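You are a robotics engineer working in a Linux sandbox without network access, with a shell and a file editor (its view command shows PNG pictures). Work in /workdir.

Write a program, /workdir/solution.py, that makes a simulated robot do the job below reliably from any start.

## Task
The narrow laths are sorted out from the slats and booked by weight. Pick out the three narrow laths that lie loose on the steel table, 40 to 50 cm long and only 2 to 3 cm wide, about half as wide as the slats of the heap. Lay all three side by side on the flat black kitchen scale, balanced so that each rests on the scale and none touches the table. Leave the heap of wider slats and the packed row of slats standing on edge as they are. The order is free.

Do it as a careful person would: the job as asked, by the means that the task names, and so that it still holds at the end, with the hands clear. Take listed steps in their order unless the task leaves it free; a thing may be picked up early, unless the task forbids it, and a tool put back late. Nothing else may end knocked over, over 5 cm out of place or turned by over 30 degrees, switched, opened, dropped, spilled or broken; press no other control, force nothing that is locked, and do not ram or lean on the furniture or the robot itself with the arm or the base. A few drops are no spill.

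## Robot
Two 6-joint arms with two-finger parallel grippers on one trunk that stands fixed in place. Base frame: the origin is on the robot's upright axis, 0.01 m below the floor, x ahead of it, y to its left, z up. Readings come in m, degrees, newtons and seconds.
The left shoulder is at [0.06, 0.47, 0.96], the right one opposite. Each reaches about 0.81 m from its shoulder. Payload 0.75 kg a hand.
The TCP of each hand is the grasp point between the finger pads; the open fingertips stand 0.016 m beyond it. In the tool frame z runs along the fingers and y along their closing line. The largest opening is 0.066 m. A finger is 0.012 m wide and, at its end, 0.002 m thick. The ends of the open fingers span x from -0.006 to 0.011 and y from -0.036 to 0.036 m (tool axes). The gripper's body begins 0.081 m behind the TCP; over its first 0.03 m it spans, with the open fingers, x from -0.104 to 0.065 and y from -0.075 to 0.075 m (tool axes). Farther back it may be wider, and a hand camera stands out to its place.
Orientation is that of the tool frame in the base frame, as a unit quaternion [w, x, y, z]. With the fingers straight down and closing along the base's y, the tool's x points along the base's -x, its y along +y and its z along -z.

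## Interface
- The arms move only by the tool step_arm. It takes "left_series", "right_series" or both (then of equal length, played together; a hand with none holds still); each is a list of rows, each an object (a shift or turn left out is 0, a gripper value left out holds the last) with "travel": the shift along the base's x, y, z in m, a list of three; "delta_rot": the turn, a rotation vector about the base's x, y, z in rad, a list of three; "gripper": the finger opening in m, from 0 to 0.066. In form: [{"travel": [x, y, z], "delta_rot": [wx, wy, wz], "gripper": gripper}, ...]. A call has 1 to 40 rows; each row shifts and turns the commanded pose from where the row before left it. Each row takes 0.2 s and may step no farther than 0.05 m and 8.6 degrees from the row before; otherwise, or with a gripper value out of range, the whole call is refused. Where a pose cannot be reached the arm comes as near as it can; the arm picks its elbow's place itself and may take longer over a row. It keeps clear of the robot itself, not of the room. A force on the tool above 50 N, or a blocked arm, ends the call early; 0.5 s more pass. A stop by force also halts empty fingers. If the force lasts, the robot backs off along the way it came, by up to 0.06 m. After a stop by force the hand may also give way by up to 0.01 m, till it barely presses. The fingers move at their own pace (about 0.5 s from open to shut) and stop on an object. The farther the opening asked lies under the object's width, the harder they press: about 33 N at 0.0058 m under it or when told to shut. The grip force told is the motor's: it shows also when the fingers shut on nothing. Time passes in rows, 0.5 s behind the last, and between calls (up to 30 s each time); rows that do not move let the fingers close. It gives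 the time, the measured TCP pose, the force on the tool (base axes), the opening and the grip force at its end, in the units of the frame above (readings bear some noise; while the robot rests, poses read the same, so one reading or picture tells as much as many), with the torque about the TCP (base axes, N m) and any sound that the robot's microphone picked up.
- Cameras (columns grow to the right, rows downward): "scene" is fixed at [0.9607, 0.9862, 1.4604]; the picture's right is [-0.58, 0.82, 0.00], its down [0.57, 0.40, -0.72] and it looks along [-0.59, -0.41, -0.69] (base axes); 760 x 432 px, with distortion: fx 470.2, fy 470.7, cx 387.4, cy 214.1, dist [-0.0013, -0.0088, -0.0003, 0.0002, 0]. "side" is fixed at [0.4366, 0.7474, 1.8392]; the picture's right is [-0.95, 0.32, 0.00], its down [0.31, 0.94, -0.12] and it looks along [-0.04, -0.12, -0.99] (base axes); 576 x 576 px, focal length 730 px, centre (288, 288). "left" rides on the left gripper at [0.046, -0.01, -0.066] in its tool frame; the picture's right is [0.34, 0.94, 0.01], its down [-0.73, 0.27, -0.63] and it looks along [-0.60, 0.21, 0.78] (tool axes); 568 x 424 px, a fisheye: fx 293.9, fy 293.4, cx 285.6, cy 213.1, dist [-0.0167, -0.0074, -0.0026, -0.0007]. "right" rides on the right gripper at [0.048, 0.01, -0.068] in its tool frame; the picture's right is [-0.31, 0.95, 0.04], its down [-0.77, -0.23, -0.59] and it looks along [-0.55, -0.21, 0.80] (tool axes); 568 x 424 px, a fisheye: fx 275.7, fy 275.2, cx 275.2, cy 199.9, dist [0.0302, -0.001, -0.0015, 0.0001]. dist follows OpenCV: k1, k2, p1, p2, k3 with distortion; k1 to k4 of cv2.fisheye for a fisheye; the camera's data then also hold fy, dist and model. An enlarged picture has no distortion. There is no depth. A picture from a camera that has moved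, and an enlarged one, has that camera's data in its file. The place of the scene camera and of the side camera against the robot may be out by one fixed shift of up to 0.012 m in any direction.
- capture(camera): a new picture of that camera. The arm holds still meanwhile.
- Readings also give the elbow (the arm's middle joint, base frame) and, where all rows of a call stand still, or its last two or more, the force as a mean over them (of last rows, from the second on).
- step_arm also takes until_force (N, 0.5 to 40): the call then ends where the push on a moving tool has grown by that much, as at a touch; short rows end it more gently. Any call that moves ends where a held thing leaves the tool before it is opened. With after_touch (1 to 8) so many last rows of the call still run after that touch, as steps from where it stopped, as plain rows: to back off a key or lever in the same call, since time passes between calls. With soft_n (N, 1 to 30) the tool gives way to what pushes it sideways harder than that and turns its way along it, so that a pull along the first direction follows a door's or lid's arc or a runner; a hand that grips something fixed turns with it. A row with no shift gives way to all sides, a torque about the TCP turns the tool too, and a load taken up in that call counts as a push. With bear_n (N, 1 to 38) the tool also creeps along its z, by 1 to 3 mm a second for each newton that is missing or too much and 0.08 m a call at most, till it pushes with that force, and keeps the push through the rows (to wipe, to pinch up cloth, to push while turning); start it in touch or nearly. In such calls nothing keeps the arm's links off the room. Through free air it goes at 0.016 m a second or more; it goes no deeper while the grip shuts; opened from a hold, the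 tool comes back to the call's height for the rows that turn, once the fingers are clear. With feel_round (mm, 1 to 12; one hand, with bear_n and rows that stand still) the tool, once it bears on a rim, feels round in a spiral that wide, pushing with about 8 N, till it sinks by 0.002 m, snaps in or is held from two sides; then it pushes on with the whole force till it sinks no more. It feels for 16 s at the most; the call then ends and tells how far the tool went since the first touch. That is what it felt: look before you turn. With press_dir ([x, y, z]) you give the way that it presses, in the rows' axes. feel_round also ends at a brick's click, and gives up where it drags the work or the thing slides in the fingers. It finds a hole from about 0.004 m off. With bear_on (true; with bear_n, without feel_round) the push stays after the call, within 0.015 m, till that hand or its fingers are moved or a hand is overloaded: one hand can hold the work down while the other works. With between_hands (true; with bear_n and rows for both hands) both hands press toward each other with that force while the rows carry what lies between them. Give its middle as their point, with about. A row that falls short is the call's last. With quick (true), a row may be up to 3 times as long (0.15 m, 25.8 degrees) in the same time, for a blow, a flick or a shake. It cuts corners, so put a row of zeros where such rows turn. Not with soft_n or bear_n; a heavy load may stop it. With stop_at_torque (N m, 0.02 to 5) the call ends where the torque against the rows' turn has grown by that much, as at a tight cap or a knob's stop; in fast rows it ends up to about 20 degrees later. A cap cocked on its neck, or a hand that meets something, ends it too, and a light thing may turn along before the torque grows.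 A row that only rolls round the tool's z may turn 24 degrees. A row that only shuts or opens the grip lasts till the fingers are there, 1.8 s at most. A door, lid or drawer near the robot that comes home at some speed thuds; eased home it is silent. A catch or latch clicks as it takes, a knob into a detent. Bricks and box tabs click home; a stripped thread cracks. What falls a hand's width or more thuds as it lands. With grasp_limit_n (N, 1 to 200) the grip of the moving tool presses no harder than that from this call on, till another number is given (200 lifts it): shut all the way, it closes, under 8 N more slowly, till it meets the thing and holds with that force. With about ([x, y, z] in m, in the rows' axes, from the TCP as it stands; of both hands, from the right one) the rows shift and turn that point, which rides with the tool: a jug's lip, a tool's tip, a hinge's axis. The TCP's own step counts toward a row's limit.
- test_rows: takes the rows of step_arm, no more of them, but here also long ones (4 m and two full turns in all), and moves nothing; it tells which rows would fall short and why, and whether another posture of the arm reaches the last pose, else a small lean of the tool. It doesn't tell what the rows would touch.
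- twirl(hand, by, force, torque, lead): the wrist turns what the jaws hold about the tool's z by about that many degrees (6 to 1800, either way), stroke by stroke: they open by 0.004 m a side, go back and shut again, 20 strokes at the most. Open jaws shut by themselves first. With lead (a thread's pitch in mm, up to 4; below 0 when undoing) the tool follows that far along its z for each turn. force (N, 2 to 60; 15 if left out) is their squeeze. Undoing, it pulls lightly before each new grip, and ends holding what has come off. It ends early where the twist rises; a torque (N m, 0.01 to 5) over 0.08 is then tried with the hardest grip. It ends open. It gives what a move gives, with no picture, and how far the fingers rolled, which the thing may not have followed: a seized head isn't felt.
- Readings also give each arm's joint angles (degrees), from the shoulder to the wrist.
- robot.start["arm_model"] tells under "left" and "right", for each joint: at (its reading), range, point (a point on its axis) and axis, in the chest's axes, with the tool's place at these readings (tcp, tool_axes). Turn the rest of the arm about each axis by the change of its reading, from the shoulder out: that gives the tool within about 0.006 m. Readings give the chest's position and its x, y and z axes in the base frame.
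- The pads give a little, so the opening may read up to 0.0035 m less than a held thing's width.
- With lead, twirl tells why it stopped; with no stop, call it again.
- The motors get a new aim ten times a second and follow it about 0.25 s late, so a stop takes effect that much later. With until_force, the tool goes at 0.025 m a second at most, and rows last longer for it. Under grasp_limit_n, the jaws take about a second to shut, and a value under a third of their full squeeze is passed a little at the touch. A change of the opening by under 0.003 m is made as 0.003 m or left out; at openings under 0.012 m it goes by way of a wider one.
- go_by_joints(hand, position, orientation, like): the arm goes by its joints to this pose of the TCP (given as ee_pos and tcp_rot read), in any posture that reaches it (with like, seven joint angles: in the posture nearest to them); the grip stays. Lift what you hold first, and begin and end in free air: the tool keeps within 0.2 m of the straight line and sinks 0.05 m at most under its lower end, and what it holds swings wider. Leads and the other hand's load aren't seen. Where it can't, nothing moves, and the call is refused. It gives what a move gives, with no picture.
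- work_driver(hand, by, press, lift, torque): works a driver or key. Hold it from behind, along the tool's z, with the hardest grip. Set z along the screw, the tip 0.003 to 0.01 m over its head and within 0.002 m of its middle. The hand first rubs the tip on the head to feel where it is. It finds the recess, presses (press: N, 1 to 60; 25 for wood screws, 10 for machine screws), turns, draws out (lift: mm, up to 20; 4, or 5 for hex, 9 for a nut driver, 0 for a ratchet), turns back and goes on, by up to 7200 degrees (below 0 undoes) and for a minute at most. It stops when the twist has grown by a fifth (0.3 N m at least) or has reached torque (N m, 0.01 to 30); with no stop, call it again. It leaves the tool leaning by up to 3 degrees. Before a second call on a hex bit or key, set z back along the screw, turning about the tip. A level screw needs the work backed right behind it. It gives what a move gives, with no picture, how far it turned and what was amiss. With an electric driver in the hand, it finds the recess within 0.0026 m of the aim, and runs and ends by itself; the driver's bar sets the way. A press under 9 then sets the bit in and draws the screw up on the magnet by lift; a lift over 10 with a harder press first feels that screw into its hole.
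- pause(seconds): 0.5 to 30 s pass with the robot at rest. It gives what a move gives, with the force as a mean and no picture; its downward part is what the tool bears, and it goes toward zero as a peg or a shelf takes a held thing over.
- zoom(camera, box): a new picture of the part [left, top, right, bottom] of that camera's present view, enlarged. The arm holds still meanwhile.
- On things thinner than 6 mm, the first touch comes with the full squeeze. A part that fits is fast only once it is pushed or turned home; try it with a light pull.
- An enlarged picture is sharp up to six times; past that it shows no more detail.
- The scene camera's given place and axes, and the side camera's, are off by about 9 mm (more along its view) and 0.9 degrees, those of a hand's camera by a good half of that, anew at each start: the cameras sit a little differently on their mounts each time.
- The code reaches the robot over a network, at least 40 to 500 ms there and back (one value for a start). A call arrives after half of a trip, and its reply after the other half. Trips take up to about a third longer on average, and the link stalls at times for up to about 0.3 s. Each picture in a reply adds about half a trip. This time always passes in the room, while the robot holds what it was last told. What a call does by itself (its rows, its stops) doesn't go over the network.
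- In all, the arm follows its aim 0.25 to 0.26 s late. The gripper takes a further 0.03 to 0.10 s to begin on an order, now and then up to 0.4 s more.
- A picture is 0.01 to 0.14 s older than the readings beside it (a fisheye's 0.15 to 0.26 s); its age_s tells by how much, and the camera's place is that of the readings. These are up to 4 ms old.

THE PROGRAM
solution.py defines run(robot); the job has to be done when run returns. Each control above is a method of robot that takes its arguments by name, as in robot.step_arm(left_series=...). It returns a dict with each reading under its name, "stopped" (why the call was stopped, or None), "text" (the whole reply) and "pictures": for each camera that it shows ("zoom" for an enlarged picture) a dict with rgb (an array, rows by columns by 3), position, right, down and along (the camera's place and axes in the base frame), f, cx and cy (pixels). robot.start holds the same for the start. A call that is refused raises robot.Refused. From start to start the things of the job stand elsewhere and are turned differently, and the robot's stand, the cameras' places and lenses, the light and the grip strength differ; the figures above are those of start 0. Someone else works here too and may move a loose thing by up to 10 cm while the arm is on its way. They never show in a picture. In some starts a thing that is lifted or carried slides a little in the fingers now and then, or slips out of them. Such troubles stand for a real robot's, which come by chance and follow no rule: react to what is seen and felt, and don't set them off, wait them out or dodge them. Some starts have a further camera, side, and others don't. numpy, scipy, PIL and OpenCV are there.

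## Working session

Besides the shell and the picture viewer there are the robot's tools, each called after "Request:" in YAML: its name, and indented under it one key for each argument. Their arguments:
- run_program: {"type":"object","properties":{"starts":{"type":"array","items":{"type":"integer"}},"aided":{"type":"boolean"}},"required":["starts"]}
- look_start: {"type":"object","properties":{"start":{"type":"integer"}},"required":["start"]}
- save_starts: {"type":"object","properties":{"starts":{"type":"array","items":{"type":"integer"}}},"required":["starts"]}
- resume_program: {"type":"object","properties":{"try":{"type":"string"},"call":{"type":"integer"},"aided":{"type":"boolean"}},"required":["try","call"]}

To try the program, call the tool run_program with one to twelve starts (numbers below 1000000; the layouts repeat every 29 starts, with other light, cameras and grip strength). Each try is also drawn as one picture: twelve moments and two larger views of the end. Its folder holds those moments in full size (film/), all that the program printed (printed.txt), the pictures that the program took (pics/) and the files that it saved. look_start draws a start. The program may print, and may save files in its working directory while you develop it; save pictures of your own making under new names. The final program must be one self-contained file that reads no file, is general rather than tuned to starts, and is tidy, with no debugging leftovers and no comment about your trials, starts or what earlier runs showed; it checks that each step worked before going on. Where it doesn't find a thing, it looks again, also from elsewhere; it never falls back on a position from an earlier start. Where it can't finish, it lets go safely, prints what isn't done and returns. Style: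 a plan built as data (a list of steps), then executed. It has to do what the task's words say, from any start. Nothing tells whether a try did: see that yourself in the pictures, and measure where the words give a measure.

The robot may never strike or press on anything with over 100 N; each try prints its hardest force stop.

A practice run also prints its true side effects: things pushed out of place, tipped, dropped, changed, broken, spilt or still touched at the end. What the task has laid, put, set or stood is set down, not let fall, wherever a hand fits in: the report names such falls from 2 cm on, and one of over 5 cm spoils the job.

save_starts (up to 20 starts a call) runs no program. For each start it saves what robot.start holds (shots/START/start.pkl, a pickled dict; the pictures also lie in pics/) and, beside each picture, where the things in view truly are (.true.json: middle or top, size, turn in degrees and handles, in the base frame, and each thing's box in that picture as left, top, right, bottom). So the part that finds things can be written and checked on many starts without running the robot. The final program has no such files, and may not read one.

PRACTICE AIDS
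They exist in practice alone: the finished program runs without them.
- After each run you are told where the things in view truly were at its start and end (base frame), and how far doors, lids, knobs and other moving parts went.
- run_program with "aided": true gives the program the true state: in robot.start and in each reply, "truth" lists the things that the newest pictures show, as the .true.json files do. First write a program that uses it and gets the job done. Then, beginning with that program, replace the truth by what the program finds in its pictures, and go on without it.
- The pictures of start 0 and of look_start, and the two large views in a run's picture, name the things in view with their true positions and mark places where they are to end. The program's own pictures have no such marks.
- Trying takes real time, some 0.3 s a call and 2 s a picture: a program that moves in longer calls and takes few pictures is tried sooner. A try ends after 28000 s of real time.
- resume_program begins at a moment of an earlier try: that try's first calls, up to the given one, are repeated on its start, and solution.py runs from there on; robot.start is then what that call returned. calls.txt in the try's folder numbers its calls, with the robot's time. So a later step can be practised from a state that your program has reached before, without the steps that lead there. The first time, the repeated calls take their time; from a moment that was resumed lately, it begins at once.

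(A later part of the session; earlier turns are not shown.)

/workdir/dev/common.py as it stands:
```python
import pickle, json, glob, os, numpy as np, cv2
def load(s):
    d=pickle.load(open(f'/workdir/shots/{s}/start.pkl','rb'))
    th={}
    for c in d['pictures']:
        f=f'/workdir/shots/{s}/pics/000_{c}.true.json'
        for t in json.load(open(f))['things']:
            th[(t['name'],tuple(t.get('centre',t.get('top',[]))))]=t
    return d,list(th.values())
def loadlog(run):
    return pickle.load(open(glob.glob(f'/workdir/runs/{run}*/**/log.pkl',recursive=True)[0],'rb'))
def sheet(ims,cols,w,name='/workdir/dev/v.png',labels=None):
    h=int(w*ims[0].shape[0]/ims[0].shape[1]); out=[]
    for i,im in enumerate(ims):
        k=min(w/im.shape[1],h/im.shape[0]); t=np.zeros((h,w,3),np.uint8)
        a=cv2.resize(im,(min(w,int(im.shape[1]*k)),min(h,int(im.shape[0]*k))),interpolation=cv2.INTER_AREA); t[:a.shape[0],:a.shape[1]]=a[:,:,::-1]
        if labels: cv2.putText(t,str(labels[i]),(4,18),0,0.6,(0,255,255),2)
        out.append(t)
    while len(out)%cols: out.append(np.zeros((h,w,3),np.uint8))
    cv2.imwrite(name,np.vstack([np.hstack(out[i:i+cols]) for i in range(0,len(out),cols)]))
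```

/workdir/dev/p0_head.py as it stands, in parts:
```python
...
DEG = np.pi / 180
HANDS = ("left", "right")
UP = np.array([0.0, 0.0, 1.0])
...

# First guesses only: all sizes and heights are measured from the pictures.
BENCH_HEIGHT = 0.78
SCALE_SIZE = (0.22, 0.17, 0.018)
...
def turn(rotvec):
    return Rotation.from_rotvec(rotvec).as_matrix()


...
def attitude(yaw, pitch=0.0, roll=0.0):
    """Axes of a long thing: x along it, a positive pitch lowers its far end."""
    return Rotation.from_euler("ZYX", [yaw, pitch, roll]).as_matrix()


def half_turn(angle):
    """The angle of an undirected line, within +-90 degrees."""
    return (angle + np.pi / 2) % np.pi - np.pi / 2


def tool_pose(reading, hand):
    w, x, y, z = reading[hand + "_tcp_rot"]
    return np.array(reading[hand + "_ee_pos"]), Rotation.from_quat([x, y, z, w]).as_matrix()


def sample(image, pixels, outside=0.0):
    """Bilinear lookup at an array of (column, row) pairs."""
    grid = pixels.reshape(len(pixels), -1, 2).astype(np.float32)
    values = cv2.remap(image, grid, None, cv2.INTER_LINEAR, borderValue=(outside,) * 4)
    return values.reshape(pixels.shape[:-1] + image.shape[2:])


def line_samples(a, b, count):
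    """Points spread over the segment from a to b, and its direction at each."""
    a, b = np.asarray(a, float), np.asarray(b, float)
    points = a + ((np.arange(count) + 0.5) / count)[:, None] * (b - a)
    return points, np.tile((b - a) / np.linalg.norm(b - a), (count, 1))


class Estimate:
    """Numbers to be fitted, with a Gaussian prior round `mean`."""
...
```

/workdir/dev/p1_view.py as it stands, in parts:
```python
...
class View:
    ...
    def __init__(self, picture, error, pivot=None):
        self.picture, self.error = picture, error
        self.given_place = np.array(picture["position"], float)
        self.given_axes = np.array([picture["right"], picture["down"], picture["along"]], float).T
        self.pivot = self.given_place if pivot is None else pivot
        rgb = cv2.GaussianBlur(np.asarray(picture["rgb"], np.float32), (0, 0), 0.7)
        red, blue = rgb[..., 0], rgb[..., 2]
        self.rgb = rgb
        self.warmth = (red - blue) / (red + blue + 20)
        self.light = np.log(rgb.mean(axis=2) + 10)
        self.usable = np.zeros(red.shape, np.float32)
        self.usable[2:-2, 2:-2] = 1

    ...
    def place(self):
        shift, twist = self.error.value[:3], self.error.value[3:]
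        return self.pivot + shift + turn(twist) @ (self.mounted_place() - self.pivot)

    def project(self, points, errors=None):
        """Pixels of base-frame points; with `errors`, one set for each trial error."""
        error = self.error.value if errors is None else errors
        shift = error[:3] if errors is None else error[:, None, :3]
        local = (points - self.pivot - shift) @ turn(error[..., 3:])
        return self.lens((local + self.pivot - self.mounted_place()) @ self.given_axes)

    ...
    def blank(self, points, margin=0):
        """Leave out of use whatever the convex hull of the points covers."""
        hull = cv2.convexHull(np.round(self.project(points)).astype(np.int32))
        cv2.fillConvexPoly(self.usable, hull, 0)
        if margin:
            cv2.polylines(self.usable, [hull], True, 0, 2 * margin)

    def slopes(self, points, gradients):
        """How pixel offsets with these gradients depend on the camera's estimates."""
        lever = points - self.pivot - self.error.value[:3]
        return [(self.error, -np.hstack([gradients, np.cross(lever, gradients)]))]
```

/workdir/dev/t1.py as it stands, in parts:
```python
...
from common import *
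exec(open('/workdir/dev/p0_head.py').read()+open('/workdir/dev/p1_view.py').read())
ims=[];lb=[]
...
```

View /workdir/dev/v.png

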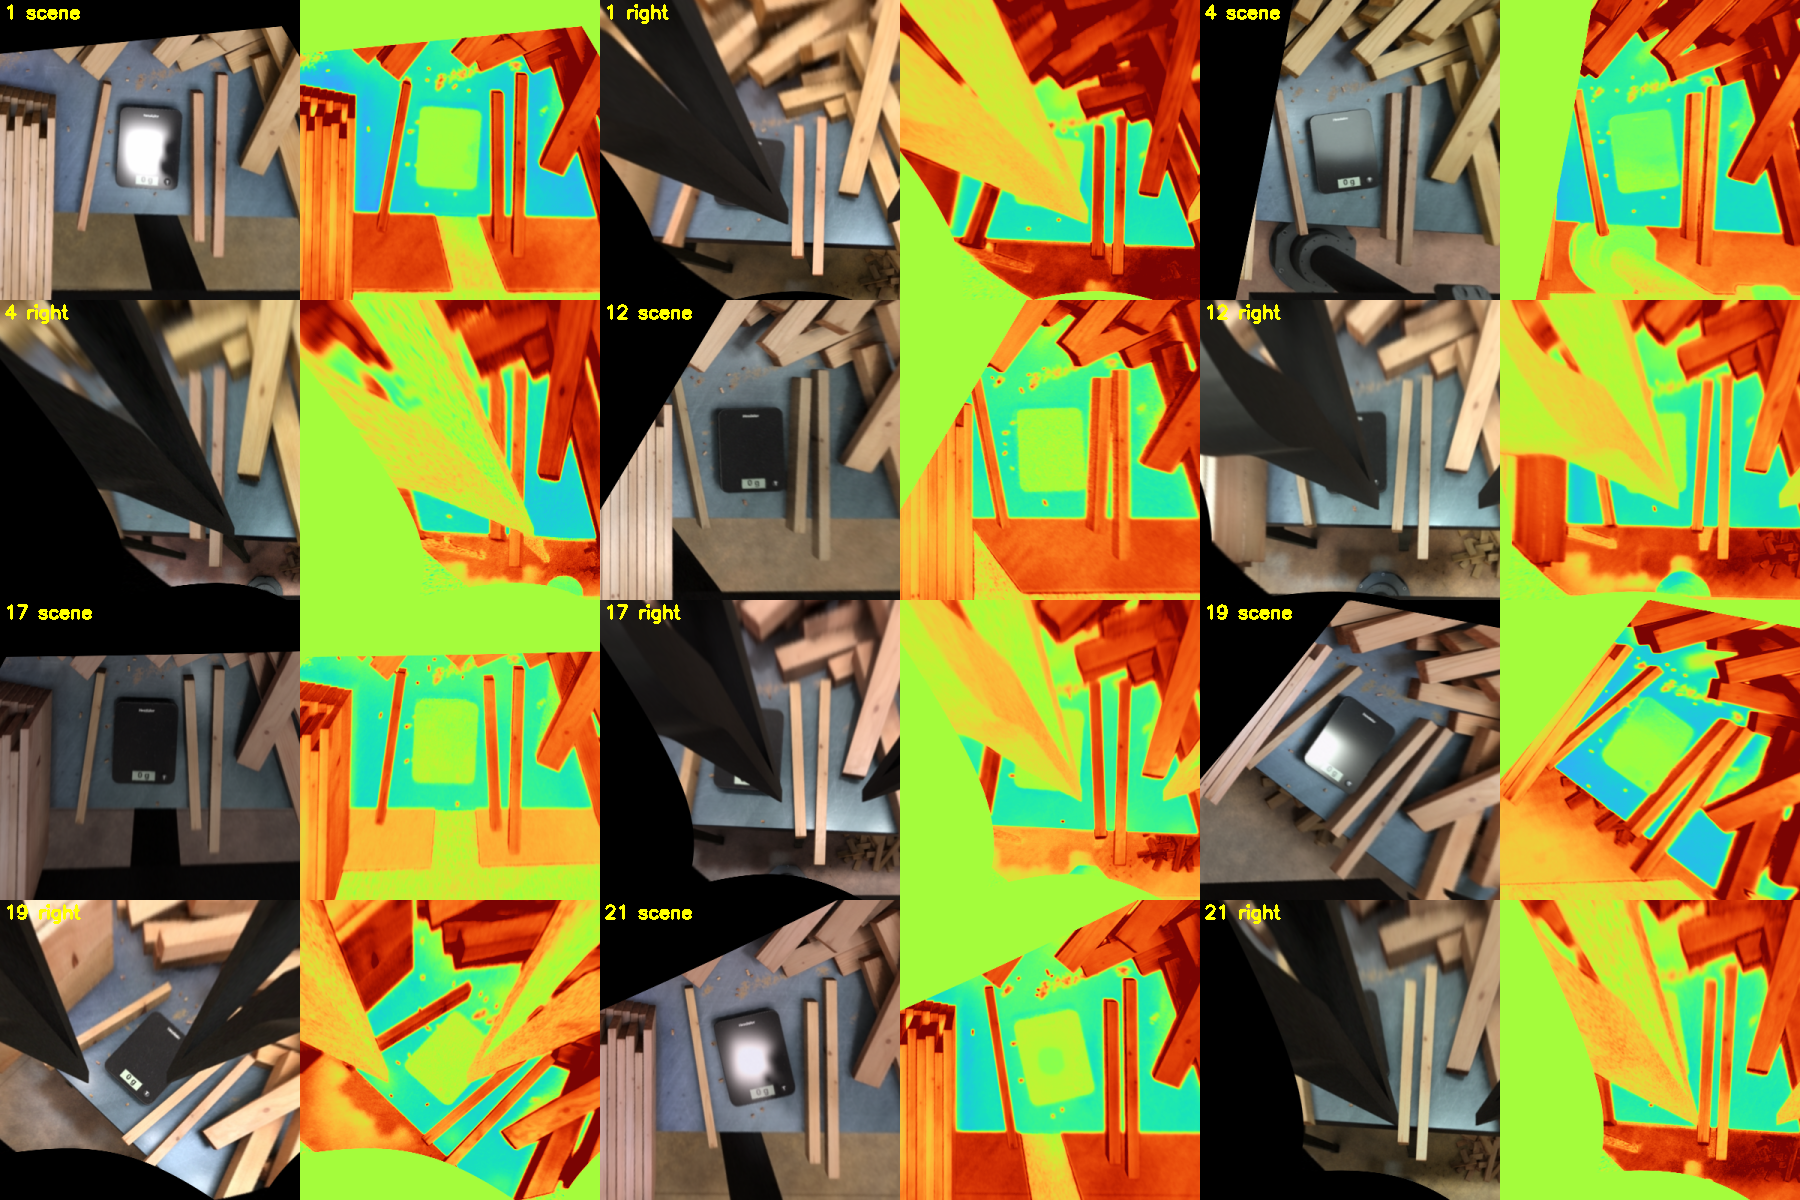

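```bash
cd /workdir && python3 - <<'E'
s=open('dev/p1_view.py').read()
s=s.replace('''        self.rgb = rgb
        self.warmth = (red - blue) / (red + blue + 20)
        self.light = np.log(rgb.mean(axis=2) + 10)
''','''        # Warmth tells wood (above 0) from the scale (0) and the steel (below 0).
        self.tones = np.dstack([(red - blue) / (red + blue + 20), np.log(rgb.mean(axis=2) + 10)])
        self.rgb = rgb
''')
s=s.replace('''    def slopes(self, points, gradients):''','''    def blank_arm(self, reading, hand):
        tcp, axes = tool_pose(reading, hand)
        elbow, wrist = np.array(reading[hand + "_elbow"]), tcp - HAND_LENGTH * axes[:, 2]
        ahead = self.given_axes[:, 2]
        for a, b, radius in ((SHOULDER[hand], elbow, 0.05), (elbow, wrist, 0.06),
                             (wrist, tcp + axes @ (0, 0, -0.09), 0.05),
                             (tcp + axes @ (0, -0.06, -0.09), tcp + axes @ (0, 0.06, -0.09), 0.04),
                             (tcp + axes @ (0.05, 0, -0.08), tcp + axes @ (-0.09, 0, -0.11), 0.035),
                             (tcp + axes @ (0, 0, -0.06), tcp, 0.04)):
            if min((a - self.given_place) @ ahead, (b - self.given_place) @ ahead) > 2 * radius:
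                self.blank(np.vstack([a + radius * BALL, b + radius * BALL]))

    def sees(self, points):
        return sample(self.usable, self.project(points)) > 0.99

    def slopes(self, points, gradients):''')
s+='''
class HandView(View):
    """A hand camera's picture. `error` is how far the tool truly is from its reading,
    `mount` how far the camera sits from its given place on the tool."""

    def __init__(self, picture, reading, hand, error, mount):
        tcp, self.tool_axes = tool_pose(reading, hand)
        super().__init__(picture, error, tcp)
        self.hand, self.mount, self.opening = hand, mount, reading[hand + "_width"]
        self.reading = reading
        rows, columns = np.indices(self.usable.shape)
        self.usable[np.hypot(columns - picture["cx"], rows - picture["cy"]) > 0.47 * self.usable.shape[1]] = 0

    def mounted_place(self):
        return self.given_place + self.tool_axes @ self.mount.value

    def tool(self):
        """The true pose of the tool."""
        return self.pivot + self.error.value[:3], turn(self.error.value[3:]) @ self.tool_axes

    def on_finger(self, points, side):
        tcp, axes = self.tool()
        return tcp + ((np.asarray(points) + (0, self.opening / 2, 0)) * (1, side, 1)) @ axes.T

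    def blank_robot(self):
        for side, part in itertools.product((-1, 1), (FINGER_BLADE, FINGER_KNUCKLE)):
            ends = np.array(list(itertools.combinations(part, 2)))
            self.blank(self.on_finger(np.vstack([part, ends.mean(axis=1)]), side), margin=6)
        self.blank_arm(self.reading, HANDS[1 - HANDS.index(self.hand)])

'''
open('dev/p1_view.py','w').write(s)
s=open('dev/p0_head.py').read()
s=s.replace('''
# First guesses only''','''BALL = np.array([np.array(p) / np.linalg.norm(p) for p in itertools.product((-1, 0, 1), repeat=3) if any(p)])

# The robot. Finger corners are in tool axes, with y counted from the inner face of the tip.
SHOULDER = {"left": np.array([0.06, 0.47, 0.96]), "right": np.array([0.06, -0.47, 0.96])}
HAND_LENGTH = 0.2
TIP_NEAR, TIP_FAR, TIP_BACK = (0.011, 0.0, 0.016), (-0.001, 0.0, 0.016), (0.011, 0.002, 0.016)
ROOT_NEAR, ROOT_FAR, ROOT_BACK = (0.0231, 0.0047, -0.0388), (-0.021, 0.0055, -0.053), (0.0239, 0.0225, -0.0378)
FINGER_BLADE = (TIP_NEAR, TIP_FAR, TIP_BACK, ROOT_NEAR, ROOT_FAR, ROOT_BACK)
FINGER_KNUCKLE = (ROOT_NEAR, ROOT_FAR, ROOT_BACK, (0.029, 0.025, -0.043), (0.030, 0.027, -0.054),
                  (0.030, 0.006, -0.053), (0.023, 0.026, -0.075), (0.023, 0.005, -0.075), (-0.02, 0.005, -0.075))

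# First guesses only''')
open('dev/p0_head.py','w').write(s)
E
cat > dev/p2_fit.py <<'E'

# ---------------------------------------------------------------- models of the things

WOOD_EDGE, WOOD_CREASE, SCALE_EDGE, DISPLAY_EDGE, FINGER_EDGE = range(5)


def edge_strength(kinds, inside, outside):
    """How well the tones on the two sides of an edge suit its kind; about 1 for a clear edge."""
    warmer, lighter = np.moveaxis(inside - outside, -1, 0)
    wooden = np.clip(np.maximum(inside[..., 0] / 0.06, (inside[..., 1] - 5.2) / 0.2), 0, 1)
    neutral = np.clip((0.2 - inside[..., 0]) / 0.08, 0, 1)
    both_wooden = wooden * np.clip(outside[..., 0] / 0.08, 0, 1)
    return np.choose(kinds, [
        wooden * (np.clip(warmer / 0.16, -0.15, 1.3) + np.clip(lighter / 0.7, 0, 0.7)),
        both_wooden * np.clip(np.maximum(lighter, -0.5 * lighter) / 0.3, 0, 1.3),
        neutral * (np.clip(warmer / 0.14, -0.1, 0.7) + np.clip(-lighter / 0.7, 0, 1)),
        neutral * np.clip(lighter / 0.7, 0, 1.3),
        np.clip(-lighter / 0.7, 0, 1.3)])


class Outline:
    """Samples on the edges that a view should show of one thing."""

    def __init__(self, view, thing, points, tangents, away, kinds):
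        self.view, self.thing = view, thing
        rays = points - view.place()
        outward = np.cross(tangents, rays)
        outward *= (np.sign(np.sum(outward * away, axis=1)) / np.linalg.norm(outward, axis=1))[:, None]
        self.points, self.tangents, self.outward, self.kinds = points, tangents, outward, kinds
        self.pixel_size = np.linalg.norm(rays, axis=1) / view.picture["f"]

    def keep(self, chosen):
        for name in ("points", "tangents", "outward", "kinds", "pixel_size"):
            setattr(self, name, getattr(self, name)[chosen])
        return self

    def thin_out(self, spacing=7.0):
        steps = np.linalg.norm(np.diff(self.view.project(self.points), axis=0), axis=1)
        way = np.concatenate([[0], np.cumsum(np.minimum(steps, spacing))])
        return self.keep(np.diff(np.floor(way / spacing + 1e-6), prepend=-1) > 0)

    def search(self, reach):
        """Find the pictured edge near each sample, up to `reach` pixels or millimetres off."""
        view = self.view
        pixels = view.project(self.points)
        along = view.project(self.points + 1e-4 * self.tangents) - pixels
        along /= np.linalg.norm(along, axis=1, keepdims=True) + 1e-12
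        normals = along[:, ::-1] * (1, -1)
        normals *= np.sign(np.sum(normals * (view.project(self.points + 1e-4 * self.outward) - pixels), axis=1))[:, None]
        self.gradients = np.stack([np.sum(normals * (view.project(self.points + step) - pixels), axis=1) / 1e-4
                                   for step in 1e-4 * np.eye(3)], axis=1)
        reaches = reach * np.clip(0.0007 / self.pixel_size, 1, 2.5)
        span = int(reaches.max()) + 4
        offsets = np.arange(-span, span + 1.0)
        strips = (pixels[:, None, None] + offsets[None, :, None, None] * normals[:, None, None]
                  + np.array([-2, 0, 2])[None, None, :, None] * along[:, None, None])
        tones, rgb = sample(view.tones, strips).mean(axis=2), sample(view.rgb, strips).mean(axis=2)
        usable = sample(view.usable, strips[:, :, 1]) > 0.99
        strength = edge_strength(self.kinds[:, None], tones[:, :-4], tones[:, 4:]) * usable[:, :-4] * usable[:, 4:]
        offsets = offsets[2:-2]
        change = rgb[:, 3:-1] - rgb[:, 1:-3]
        change = np.hypot(change.mean(axis=2), 1.5 * (change[..., 0] - change[..., 2]))
        peaks = np.zeros(change.shape, bool)
        peaks[:, 1:-1] = (change[:, 1:-1] >= change[:, :-2]) & (change[:, 1:-1] > change[:, 2:])
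        distance = np.abs(offsets) / reaches[:, None]
        merit = strength * peaks * (distance <= 1) * (1 - 0.5 * distance)
        best, index = np.clip(np.argmax(merit, axis=1), 1, len(offsets) - 2), np.arange(len(pixels))
        before, at, after = (change[index, best + k] for k in (-1, 0, 1))
        self.offsets = offsets[best] + np.clip((after - before) / (2 * (2 * at - before - after) + 1e-6), -0.5, 0.5)
        self.strengths = np.where(merit[index, best] > 0.15, np.minimum(strength[index, best], 1), 0)
        self.reaches = reaches
        return self


class Block(Estimate):
    """A box over the table: x, y and height of its underside's middle, yaw, pitch, roll, size."""

    def __init__(self, table, pose, size, sigma):
        super().__init__([*pose, *size], sigma)
        self.table = table

    @property
    def foot(self):
        return self.value[:3] + self.table.value[0] * UP

    @property
    def yaw(self):
        return self.value[3]

    @property
    def axes(self):
        return attitude(*self.value[3:6])

    @property
    def size(self):
        return self.value[6:]

    def at(self, local):
        """Base-frame points from coordinates in units of the size (z from 0 to 1)."""
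        return self.foot + (np.asarray(local) * self.size) @ self.axes.T

    def crossing(self, eye, points, margin):
        """Where the ray from the eye to each point enters the box (1 is the point, inf a miss)."""
        start = (eye - self.at((0, 0, 0.5))) @ self.axes
        rays = (points - eye) @ self.axes + 1e-12
        half = self.size / 2 + np.reshape(margin, (-1, 1))
        a, b = (-half - start) / rays, (half - start) / rays
        enter, leave = np.minimum(a, b).max(axis=1), np.maximum(a, b).min(axis=1)
        return np.where((enter < leave) & (leave > 0), enter, np.inf)

    def slopes(self, view, points, gradients):
        axes, lever = self.axes, points - self.foot
        hinges = np.array([UP, attitude(self.yaw)[:, 1], axes[:, 0]]).T
        own = np.hstack([gradients, np.cross(lever, gradients) @ hinges, (gradients @ axes) * (lever @ axes) / self.size])
        return [(self, own), (self.table, gradients[:, 2:])] + view.slopes(points, gradients)

    def sides(self, eye):
        """For each upright face: its direction, its middle, and whether the eye sees it."""
        local = (eye - self.foot) @ self.axes / self.size
        for normal in np.array([(0, 1, 0), (0, -1, 0), (1, 0, 0), (-1, 0, 0)]):
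            yield np.abs(normal[[1, 0, 2]]), normal / 2, local @ normal > 0.5

    def outline_from(self, view, edges):
        parts = []
        for a, b, away, kind in edges:
            a, b = self.at(a), self.at(b)
            points, tangents = line_samples(a, b, max(3, int(np.linalg.norm(b - a) / 0.003)))
            parts.append((points, tangents, np.tile(self.axes @ away, (len(points), 1)), np.full(len(points), kind)))
        return Outline(view, self, *map(np.concatenate, zip(*parts))).thin_out()


class Lath(Block):
    def outline(self, view, things):
        edges = []
        for along, middle, facing in self.sides(view.place()):
            a, b = middle - along * (0.49 if along[0] else 0.35), middle + along * (0.49 if along[0] else 0.35)
            if facing:
                edges += [(a, b, 2 * middle - UP, WOOD_EDGE), (a + UP, b + UP, 2 * middle - UP, WOOD_CREASE)]
            else:
                edges.append((a + UP, b + UP, 2 * middle + UP, WOOD_EDGE))
        outline = self.outline_from(view, edges)
        crease = outline.kinds == WOOD_CREASE
        face_width = np.abs(outline.outward @ self.axes[:, 2]) * self.size[2] / outline.pixel_size
        clear = view.sees(outline.points) & (~crease | (face_width > 4))
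        for other in things:
            if other is not self:
                crossing = other.crossing(view.place(), outline.points, 2 * outline.pixel_size)
                clear &= np.where(crease | isinstance(other, Scale), crossing > 0.97, np.isinf(crossing))
        return outline.keep(clear)


class Scale(Block):
    """Its x runs from the display to the far end. The places below are in units of its size."""
    DISPLAY = (-0.455, -0.33, -0.18, 0.18)
    BUTTON = (-0.39, -0.325, 1.0)
    BASE_INSET, BASE_HEIGHT = 0.97, 0.1

    def outline(self, view, things):
        edges = []
        for along, middle, facing in self.sides(view.place()):
            rim = middle + UP
            if facing:
                base = middle * self.BASE_INSET + self.BASE_HEIGHT * UP
                lower = np.isinf(self.plate_crossing(view.place(), self.at(base)))
                rim = base if lower else middle + 0.7 * UP
            edges.append((rim - 0.38 * along, rim + 0.38 * along, 2 * middle + (-UP if facing else UP), SCALE_EDGE))
        x0, x1, y0, y1 = self.DISPLAY
        edges += [((x, 0.85 * y0, 1), (x, 0.85 * y1, 1), (s, 0, 0), DISPLAY_EDGE) for x, s in ((x0, -1), (x1, 1))]
        edges += [((x0 + 0.02, y, 1), (x1 - 0.02, y, 1), (0, s, 0), DISPLAY_EDGE) for y, s in ((y0, -1), (y1, 1))]
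        outline = self.outline_from(view, edges)
        clear = view.sees(outline.points)
        for other in things:
            if other is not self:
                clear &= np.isinf(other.crossing(view.place(), outline.points, 3 * outline.pixel_size))
        return outline.keep(clear)

    def plate_crossing(self, eye, point):
        plate = Block(self.table, self.value[:6] + 0.7 * self.size[2] * np.eye(6)[2], self.size * (1, 1, 0.3), 1)
        return plate.crossing(eye, point[None], 0)[0]


class Fingers:
    """The fingers of the hand that took the picture; they tell where its camera sits."""

    @staticmethod
    def outline(view, things):
        parts = []
        for side in (-1, 1):
            middle = view.on_finger(np.mean(FINGER_BLADE, axis=0), side)
            for a, b in ((TIP_NEAR, TIP_FAR), (TIP_FAR, ROOT_FAR), (TIP_BACK, ROOT_BACK)):
                points, tangents = (part[2:-2] for part in line_samples(*view.on_finger([a, b], side), 20))
                parts.append((points, tangents, points - middle, np.full(len(points), FINGER_EDGE)))
        outline = Outline(view, Fingers, *map(np.concatenate, zip(*parts)))
        return outline.keep(view.sees(outline.points))

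    @staticmethod
    def slopes(view, points, gradients):
        return [(view.mount, -gradients @ view.tool()[1])]


# ---------------------------------------------------------------- fitting models to pictures

def outlines_of(views, things, chosen=None):
    found = (thing.outline(view, things) for view in views for thing in (things if chosen is None else chosen))
    return [outline for outline in found if len(outline.points) >= 3]


def fit(views, things, free, reaches=(6, 4, 3, 2.5), chosen=None):
    """Adjust the free estimates till the things' outlines lie on the pictured edges."""
    ends = np.cumsum([len(estimate.value) for estimate in free])
    columns = {id(estimate): slice(end - len(estimate.value), end) for estimate, end in zip(free, ends)}
    sigma = np.concatenate([estimate.sigma for estimate in free])
    for reach in reaches:
        rows, offsets, weights, limits = [], [], [], []
        for outline in outlines_of(views, things, chosen):
            outline.search(reach)
            block = np.zeros((len(outline.points), ends[-1]))
            for estimate, slope in outline.thing.slopes(outline.view, outline.points, outline.gradients):
                if id(estimate) in columns:
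                    block[:, columns[id(estimate)]] += slope
            rows.append(block * sigma)
            offsets.append(outline.offsets)
            weights.append(outline.strengths / (1.2 ** 2 + (0.0008 / outline.pixel_size) ** 2))
            limits.append(0.4 * outline.reaches)
        if not rows:
            return
        rows, offsets, weights, limits = map(np.concatenate, (rows, offsets, weights, limits))
        pull = np.concatenate([estimate.mean - estimate.value for estimate in free]) / sigma
        step = np.zeros(ends[-1])
        for widening in (3, 1.5, 1, 1):
            robust = weights / (1 + ((offsets - rows @ step) / (widening * limits)) ** 2) ** 2
            step = np.linalg.solve((rows.T * robust) @ rows + np.eye(len(step)), rows.T @ (robust * offsets) + pull)
        for estimate in free:
            estimate.value += (step * sigma)[columns[id(estimate)]]


def support(views, things, thing):
    """The share of a thing's visible outline that the pictures confirm, and its sample count."""
    hits = [(outline.search(2.5).strengths > 0.35)[np.isin(outline.kinds, (WOOD_EDGE, SCALE_EDGE, FINGER_EDGE))]
            for outline in outlines_of(views, things, [thing])]
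    hits = np.concatenate(hits) if hits else np.zeros(0)
    return (hits.mean() if len(hits) else 0.0), len(hits)


def best_trial(score, start, sigma, count=2500):
    """Random search, narrowing round the best trials; `score` rates many trials at a given coarseness."""
    rng = np.random.default_rng(0)
    best = np.array([start])
    for spread, number, coarseness in ((1.0, count, 1.0), (0.3, count // 2, 0.8), (0.12, 500, 0.5), (0.05, 300, 0.35)):
        trials = best[rng.integers(len(best), size=number)] + spread * sigma * rng.standard_normal((number, len(sigma)))
        trials = np.vstack([best, trials])
        merit = score(trials, coarseness) - 0.004 * np.sum(((trials - start) / sigma) ** 2, axis=1)
        best = trials[np.argsort(-merit)[:max(5, number // 80)]]
    return best[0]


def contrast_probe(outlines, limit=50):
    """A few samples of each outline: points, outward steps, kinds."""
    parts = []
    for outline in outlines:
        some = np.flatnonzero(np.isin(outline.kinds, (WOOD_EDGE, SCALE_EDGE, FINGER_EDGE)))
        some = some[np.unique(np.linspace(0, len(some) - 1, limit).astype(int))] if len(some) else some
        depth = np.array([0.008, 0, 0.014, 0, 0.003])[outline.kinds[some]]
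        parts.append((outline.points[some], outline.outward[some] * depth[:, None], outline.kinds[some]))
    return tuple(map(np.concatenate, zip(*parts)))


def contrast(view, kinds, inner, outer):
    """Mean edge strength for each trial; samples out of sight count as doubtful."""
    usable = sample(view.usable, inner) * sample(view.usable, outer)
    strength = np.minimum(edge_strength(kinds, sample(view.tones, inner), sample(view.tones, outer)), 1.2)
    return np.mean(usable * strength + 0.3 * (1 - usable), axis=1)


def register(view, things, chosen=None):
    """Search widely for the camera's error that lays the known things on the picture."""
    outlines = outlines_of([view], things, chosen)
    if not outlines:
        return
    points, steps, kinds = contrast_probe(outlines)

    def score(errors, coarseness):
        return contrast(view, kinds, view.project(points - coarseness * steps, errors),
                        view.project(points + coarseness * steps, errors))

    if len(points):
        view.error.value = best_trial(score, view.error.mean, view.error.sigma)


def find_mount(views):
    """Measure where a hand's camera sits, from the outline of its own fingers."""
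    mount = views[0].mount
    probes = [contrast_probe([Fingers.outline(view, [])], 96) for view in views]

    def score(shifts, coarseness):
        total = 0
        for view, (points, steps, kinds) in zip(views, probes):
            moved = points - ((shifts - mount.value) @ view.tool()[1].T)[:, None]
            total += contrast(view, kinds, view.project(moved - coarseness * steps), view.project(moved + coarseness * steps))
        return total / len(views)

    mount.value = best_trial(score, mount.mean, mount.sigma, 1000)
    fit(views, [Fingers], [mount], (3, 2, 1.5))

E
cat > dev/lib.py <<'E'
import sys; sys.path.insert(0,'/workdir/dev')
from common import *
import time
for f in sorted(glob.glob('/workdir/dev/p[0-9]_*.py')): exec(compile(open(f).read(),f,'exec'))
np.set_printoptions(precision=4,suppress=True,linewidth=200)
def draw(view,things,k=1.0,mask=True):
    im=np.ascontiguousarray(view.picture['rgb']).copy()
    if mask: im[view.usable<0.5]=(im[view.usable<0.5]*0.6+np.array([40,0,40])).astype('uint8')
    im=cv2.resize(im,None,fx=k,fy=k,interpolation=cv2.INTER_CUBIC)
    for o in outlines_of([view],things):
        o.search(2.5)
        for p,s,kd in zip(view.project(o.points),o.strengths,o.kinds):
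            cv2.circle(im,tuple((((p+0.5)*k-0.5)*4).round().astype(int).tolist()),6,((0,255,0) if kd!=1 else (0,120,255)) if s>0.35 else (255,0,0),-1,cv2.LINE_AA,2)
    return im
def true_things(th):
    sc=[t for t in th if t['name']=='kitchen scale'][0]
    table=Estimate([sc['foot_top_z'][0]],0.0004)
    out=[Scale(table,[*sc['centre'][:2],0,(sc['yaw']+90)*DEG,0,0],(0.22,0.17,0.018),[4e-4,4e-4,1e-5,.3*DEG,1e-5,1e-5,1e-4,1e-4,1e-4])]
    for t in sorted([t for t in th if t['name']=='narrow lath'],key=lambda t:(t['size'][1],t['size'][0])):
        out.append(Lath(table,[*t['centre'][:2],t['centre'][2]-t['size'][2]/2-table.value[0],half_turn(t['yaw']*DEG),0,0],t['size'],[4e-4,4e-4,5e-4,.3*DEG,.2*DEG,.3*DEG,4e-4,4e-4,4e-4]))
    return table,out
E
cat > dev/t2.py <<'E'
from lib import *
import lib
from scipy.optimize import least_squares
# finger shape from many start pictures
views=[]
for s in range(40):
    d,th=load(s)
    for h in HANDS:
        views.append(HandView(d['pictures'][h],d,h,Estimate(np.zeros(6),1),Estimate(np.zeros(3),0.005)))
names=['TIP_NEAR','TIP_FAR','TIP_BACK','ROOT_FAR','ROOT_BACK']
t=time.time()
for v in views: find_mount([v])
print(time.time()-t)
for it in range(4):
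    sup=np.array([support([v],[Fingers],Fingers)[0] for v in views]); M=np.array([v.mount.value for v in views])
    print('support',np.sort(sup)[[0,1,2,5,10,40]],'mean L',M[0::2].mean(0),'R',M[1::2].mean(0),'sd',M.std(0))
    P0=np.array([getattr(lib,n) for n in names]); A=[];b=[]
    good=[v for v,s in zip(views,sup) if s>0.6]
    for i,v in enumerate(good):
        o=Fingers.outline(v,[]).search(2)
        tcp,ax=v.tool(); loc=(o.points-tcp)@ax; side=np.sign(loc[:,1]); S=np.stack([side*0+1,side,side*0+1],1)
        loc=loc*S-[0,v.opening/2,0]; g=o.gradients@ax
        for p,gg,s,off,st in zip(loc,g,S,o.offsets,o.strengths):
            if st<0.5: continue
            e=min(((0,1),(1,3),(2,4)),key=lambda e:np.linalg.norm(np.cross(p-P0[e[0]],P0[e[1]]-P0[e[0]]))/np.linalg.norm(P0[e[1]]-P0[e[0]]))
            u=np.linalg.norm(p-P0[e[0]])/np.linalg.norm(P0[e[1]]-P0[e[0]])
            row=np.zeros(15+3*len(good)); row[3*e[0]:3*e[0]+3]=(1-u)*gg*s; row[3*e[1]:3*e[1]+3]=u*gg*s; row[15+3*i:18+3*i]=-gg
            w=1/np.sqrt(1+(off/1.5)**2)/3
            A.append(row*w);b.append(off*w)
        for k in range(3):
            row=np.zeros(15+3*len(good)); row[15+3*i+k]=1/0.004; A.append(row); b.append(-v.mount.value[k]/0.004)
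    for k in range(15):
        row=np.zeros(15+3*len(good)); row[k]=1/(0.003 if k not in (8,11,14) else 0.0001); A.append(row); b.append(0)
    A=np.array(A);b=np.array(b); x=np.linalg.lstsq(A,b,rcond=None)[0]
    print('rms',np.sqrt(np.mean((b)**2))*3,np.sqrt(np.mean((A@x-b)**2))*3)
    for n,p in zip(names,P0+x[:15].reshape(5,3)): setattr(lib,n,tuple(p.round(5))); print(n,p,end=' ')
    print()
    for i,v in enumerate(good): v.mount.value+=x[15+3*i:18+3*i]
    for v in views: fit([v],[Fingers],[v.mount],(3,2))
k=np.argsort(sup)
sheet([draw(views[i],[Fingers],mask=False) for i in k[[0,1,2,3,20,60]]],3,568,labels=sup[k[[0,1,2,3,20,60]]].round(2))
E
cd dev && python3 t2.py
```

```text
3.11739444732666
support [0.6875 0.7083 0.7188 0.7579 0.8333 0.9468] mean L [ 0.0013  0.0003 -0.0003] R [0.0008 0.0005 0.0025] sd [0.0044 0.0036 0.0054]
rms 1.0199132552207428 0.7969168967614242
TIP_NEAR [ 0.011  -0.0022  0.0103] TIP_FAR [ 0.0034 -0.0023  0.0096] TIP_BACK [ 0.0114 -0.0028  0.016 ] ROOT_FAR [-0.0187  0.0037 -0.053 ] ROOT_BACK [ 0.0227  0.0198 -0.0378] 
support [0.6667 0.6875 0.6979 0.7812 0.8646 0.9479] mean L [ 0.0001  0.001  -0.0012] R [-0.0003 -0.0004  0.0016] sd [0.0042 0.0034 0.0055]
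rms 0.8108714493545319 0.7747881405702197
TIP_NEAR [ 0.0114 -0.0038  0.0062] TIP_FAR [ 0.0061 -0.0039  0.0061] TIP_BACK [ 0.0126 -0.0062  0.016 ] ROOT_FAR [-0.0153  0.002  -0.053 ] ROOT_BACK [ 0.0235  0.017  -0.0378] 
support [0.6562 0.6667 0.6667 0.7708 0.883  0.9271] mean L [ 0.      0.0015 -0.0012] R [-0.0004 -0.0011  0.0016] sd [0.004  0.0034 0.0052]
rms 0.7724887090131757 0.7615658485321863
TIP_NEAR [ 0.0115 -0.005   0.0034] TIP_FAR [ 0.0078 -0.005   0.0032] TIP_BACK [ 0.0135 -0.0088  0.016 ] ROOT_FAR [-0.0126  0.0006 -0.053 ] ROOT_BACK [ 0.0243  0.0146 -0.0378] 
support [0.6458 0.6562 0.6771 0.7292 0.8526 0.9062] mean L [ 0.      0.0019 -0.0012] R [-0.0003 -0.0016  0.0016] sd [0.0038 0.0035 0.0051]
rms 0.7593170643683363 0.7519883924168407
TIP_NEAR [ 0.0116 -0.0058  0.0011] TIP_FAR [ 0.0091 -0.0058  0.0011] TIP_BACK [ 0.0142 -0.0106  0.016 ] ROOT_FAR [-0.0105 -0.0004 -0.053 ] ROOT_BACK [ 0.025   0.0128 -0.0378] Traceback (most recent call last):
  File "/workdir/dev/t2.py", line 41, in <module>
    sheet([draw(views[i],[Fingers],mask=False) for i in k[[0,1,2,3,20,60]]],3,568,labels=sup[k[[0,1,2,3,20,60]]].round(2))
    ~~~~~^^^^^^^^^^^^^^^^^^^^^^^^^^^^^^^^^^^^^^^^^^^^^^^^^^^^^^^^^^^^^^^^^^^^^^^^^^^^^^^^^^^^^^^^^^^^^^^^^^^^^^^^^^^^^^^^^
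  File "/workdir/dev/common.py", line 17, in sheet
    if labels: cv2.putText(t,str(labels[i]),(4,18),0,0.6,(0,255,255),2)
       ^^^^^^
ValueError: The truth value of an array with more than one element is ambiguous. Use a.any() or a.all()
```

View /workdir/dev/v.png

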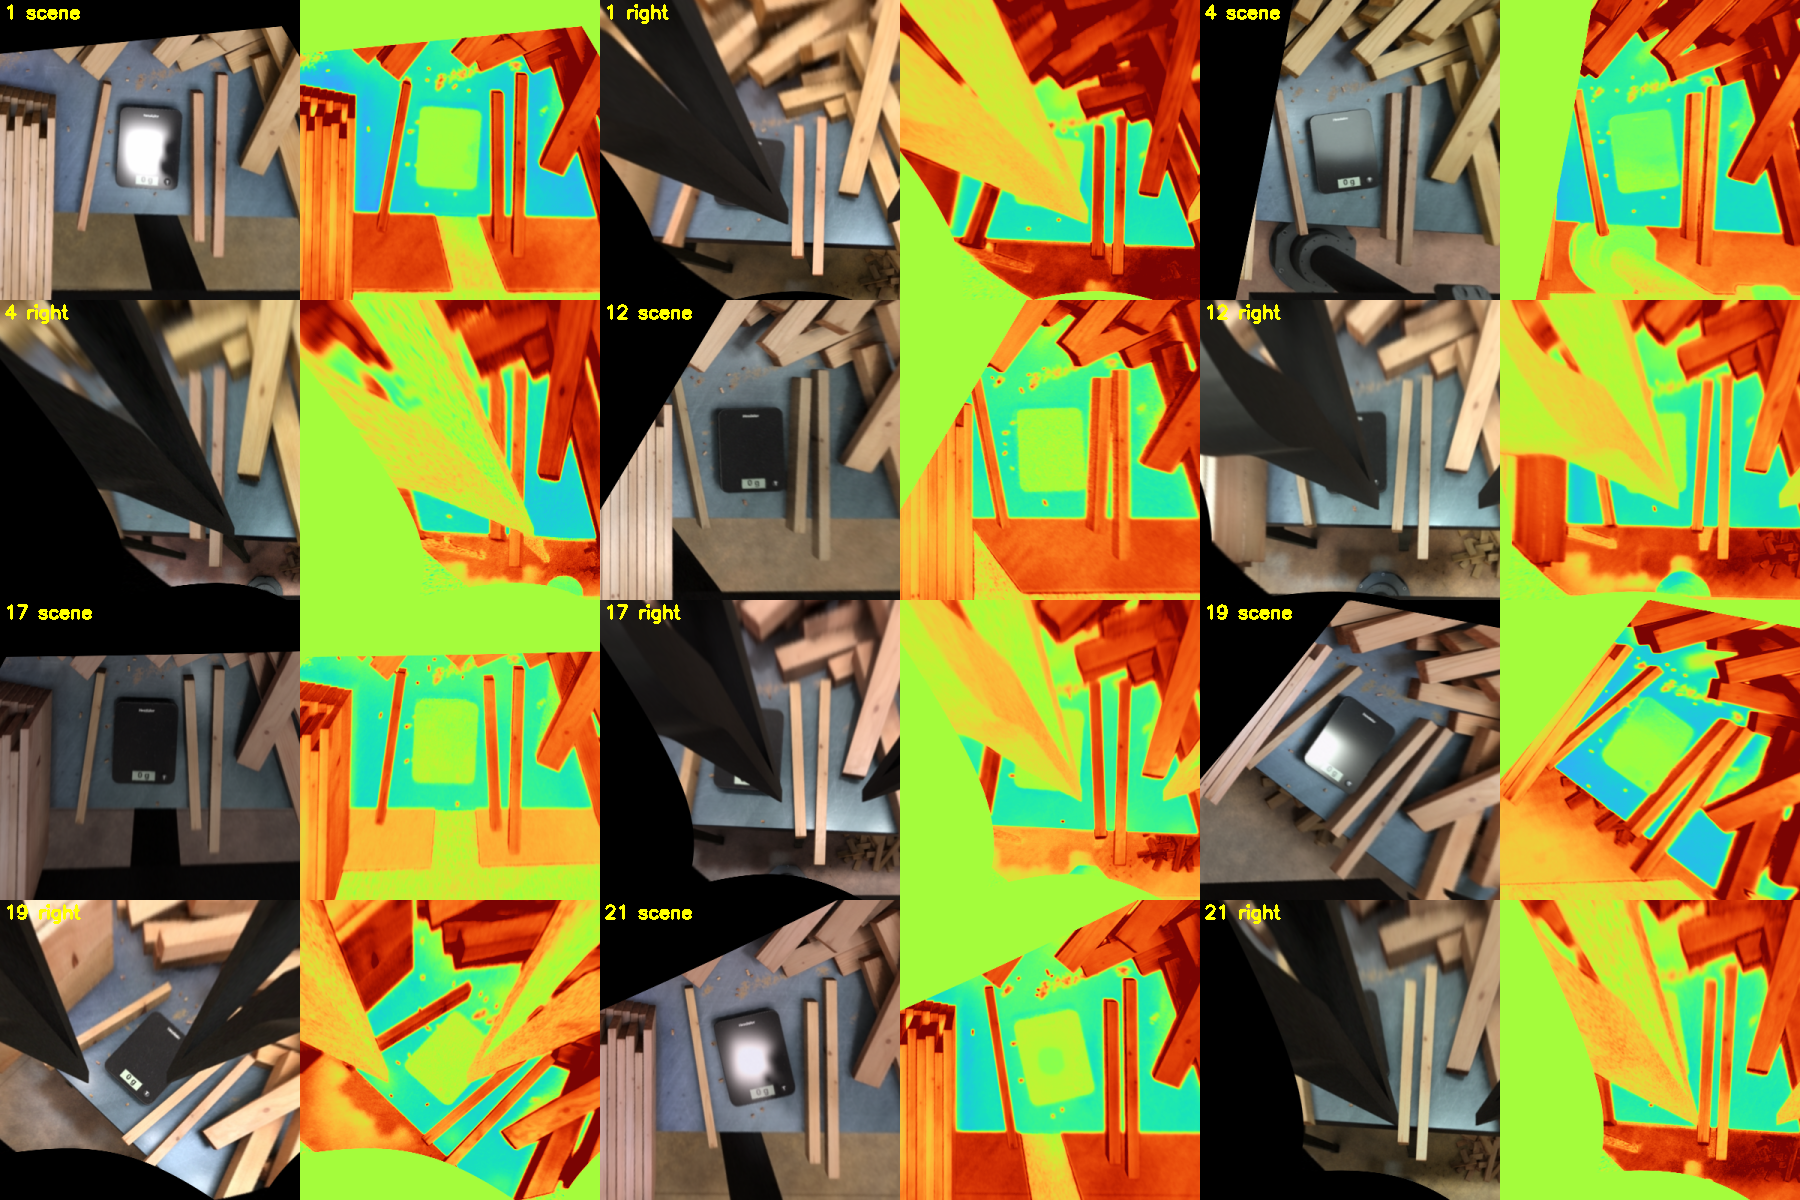

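```bash
cd /workdir/dev && sed -i 's/if labels: cv2/if labels is not None: cv2/' common.py && sed -i 's/(0.003 if k not in (8,11,14) else 0.0001)/(0.003 if k in (3,7,9,12) else 0.000001)/; s/for it in range(4)/for it in range(3)/' t2.py && python3 t2.py
```

```text
3.192896604537964
support [0.6875 0.7083 0.7188 0.7579 0.8333 0.9468] mean L [ 0.0013  0.0003 -0.0003] R [0.0008 0.0005 0.0025] sd [0.0044 0.0036 0.0054]
rms 1.0199132552207428 0.8464639847055524
TIP_NEAR [ 0.011 -0.     0.016] TIP_FAR [0.0007 0.     0.016 ] TIP_BACK [0.011  0.0017 0.016 ] ROOT_FAR [-0.0215  0.0055 -0.053 ] ROOT_BACK [ 0.023   0.0225 -0.0378] 
support [0.6979 0.6979 0.7188 0.7812 0.8542 0.9375] mean L [ 0.0011  0.0002 -0.0007] R [0.0006 0.0005 0.0022] sd [0.0044 0.0036 0.0057]
rms 0.883850320736927 0.846748206231239
TIP_NEAR [ 0.011 -0.     0.016] TIP_FAR [ 0.0011 -0.      0.016 ] TIP_BACK [0.011  0.0017 0.016 ] ROOT_FAR [-0.0215  0.0055 -0.053 ] ROOT_BACK [ 0.0227  0.0225 -0.0378] 
support [0.6979 0.7083 0.7188 0.7812 0.8542 0.9474] mean L [ 0.0011  0.0002 -0.0008] R [0.0006 0.0005 0.0021] sd [0.0044 0.0036 0.0058]
rms 0.8513783933639902 0.8431393045686232
TIP_NEAR [ 0.011 -0.     0.016] TIP_FAR [ 0.0011 -0.      0.016 ] TIP_BACK [0.011  0.0016 0.016 ] ROOT_FAR [-0.0215  0.0055 -0.053 ] ROOT_BACK [ 0.0226  0.0225 -0.0378] 
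```

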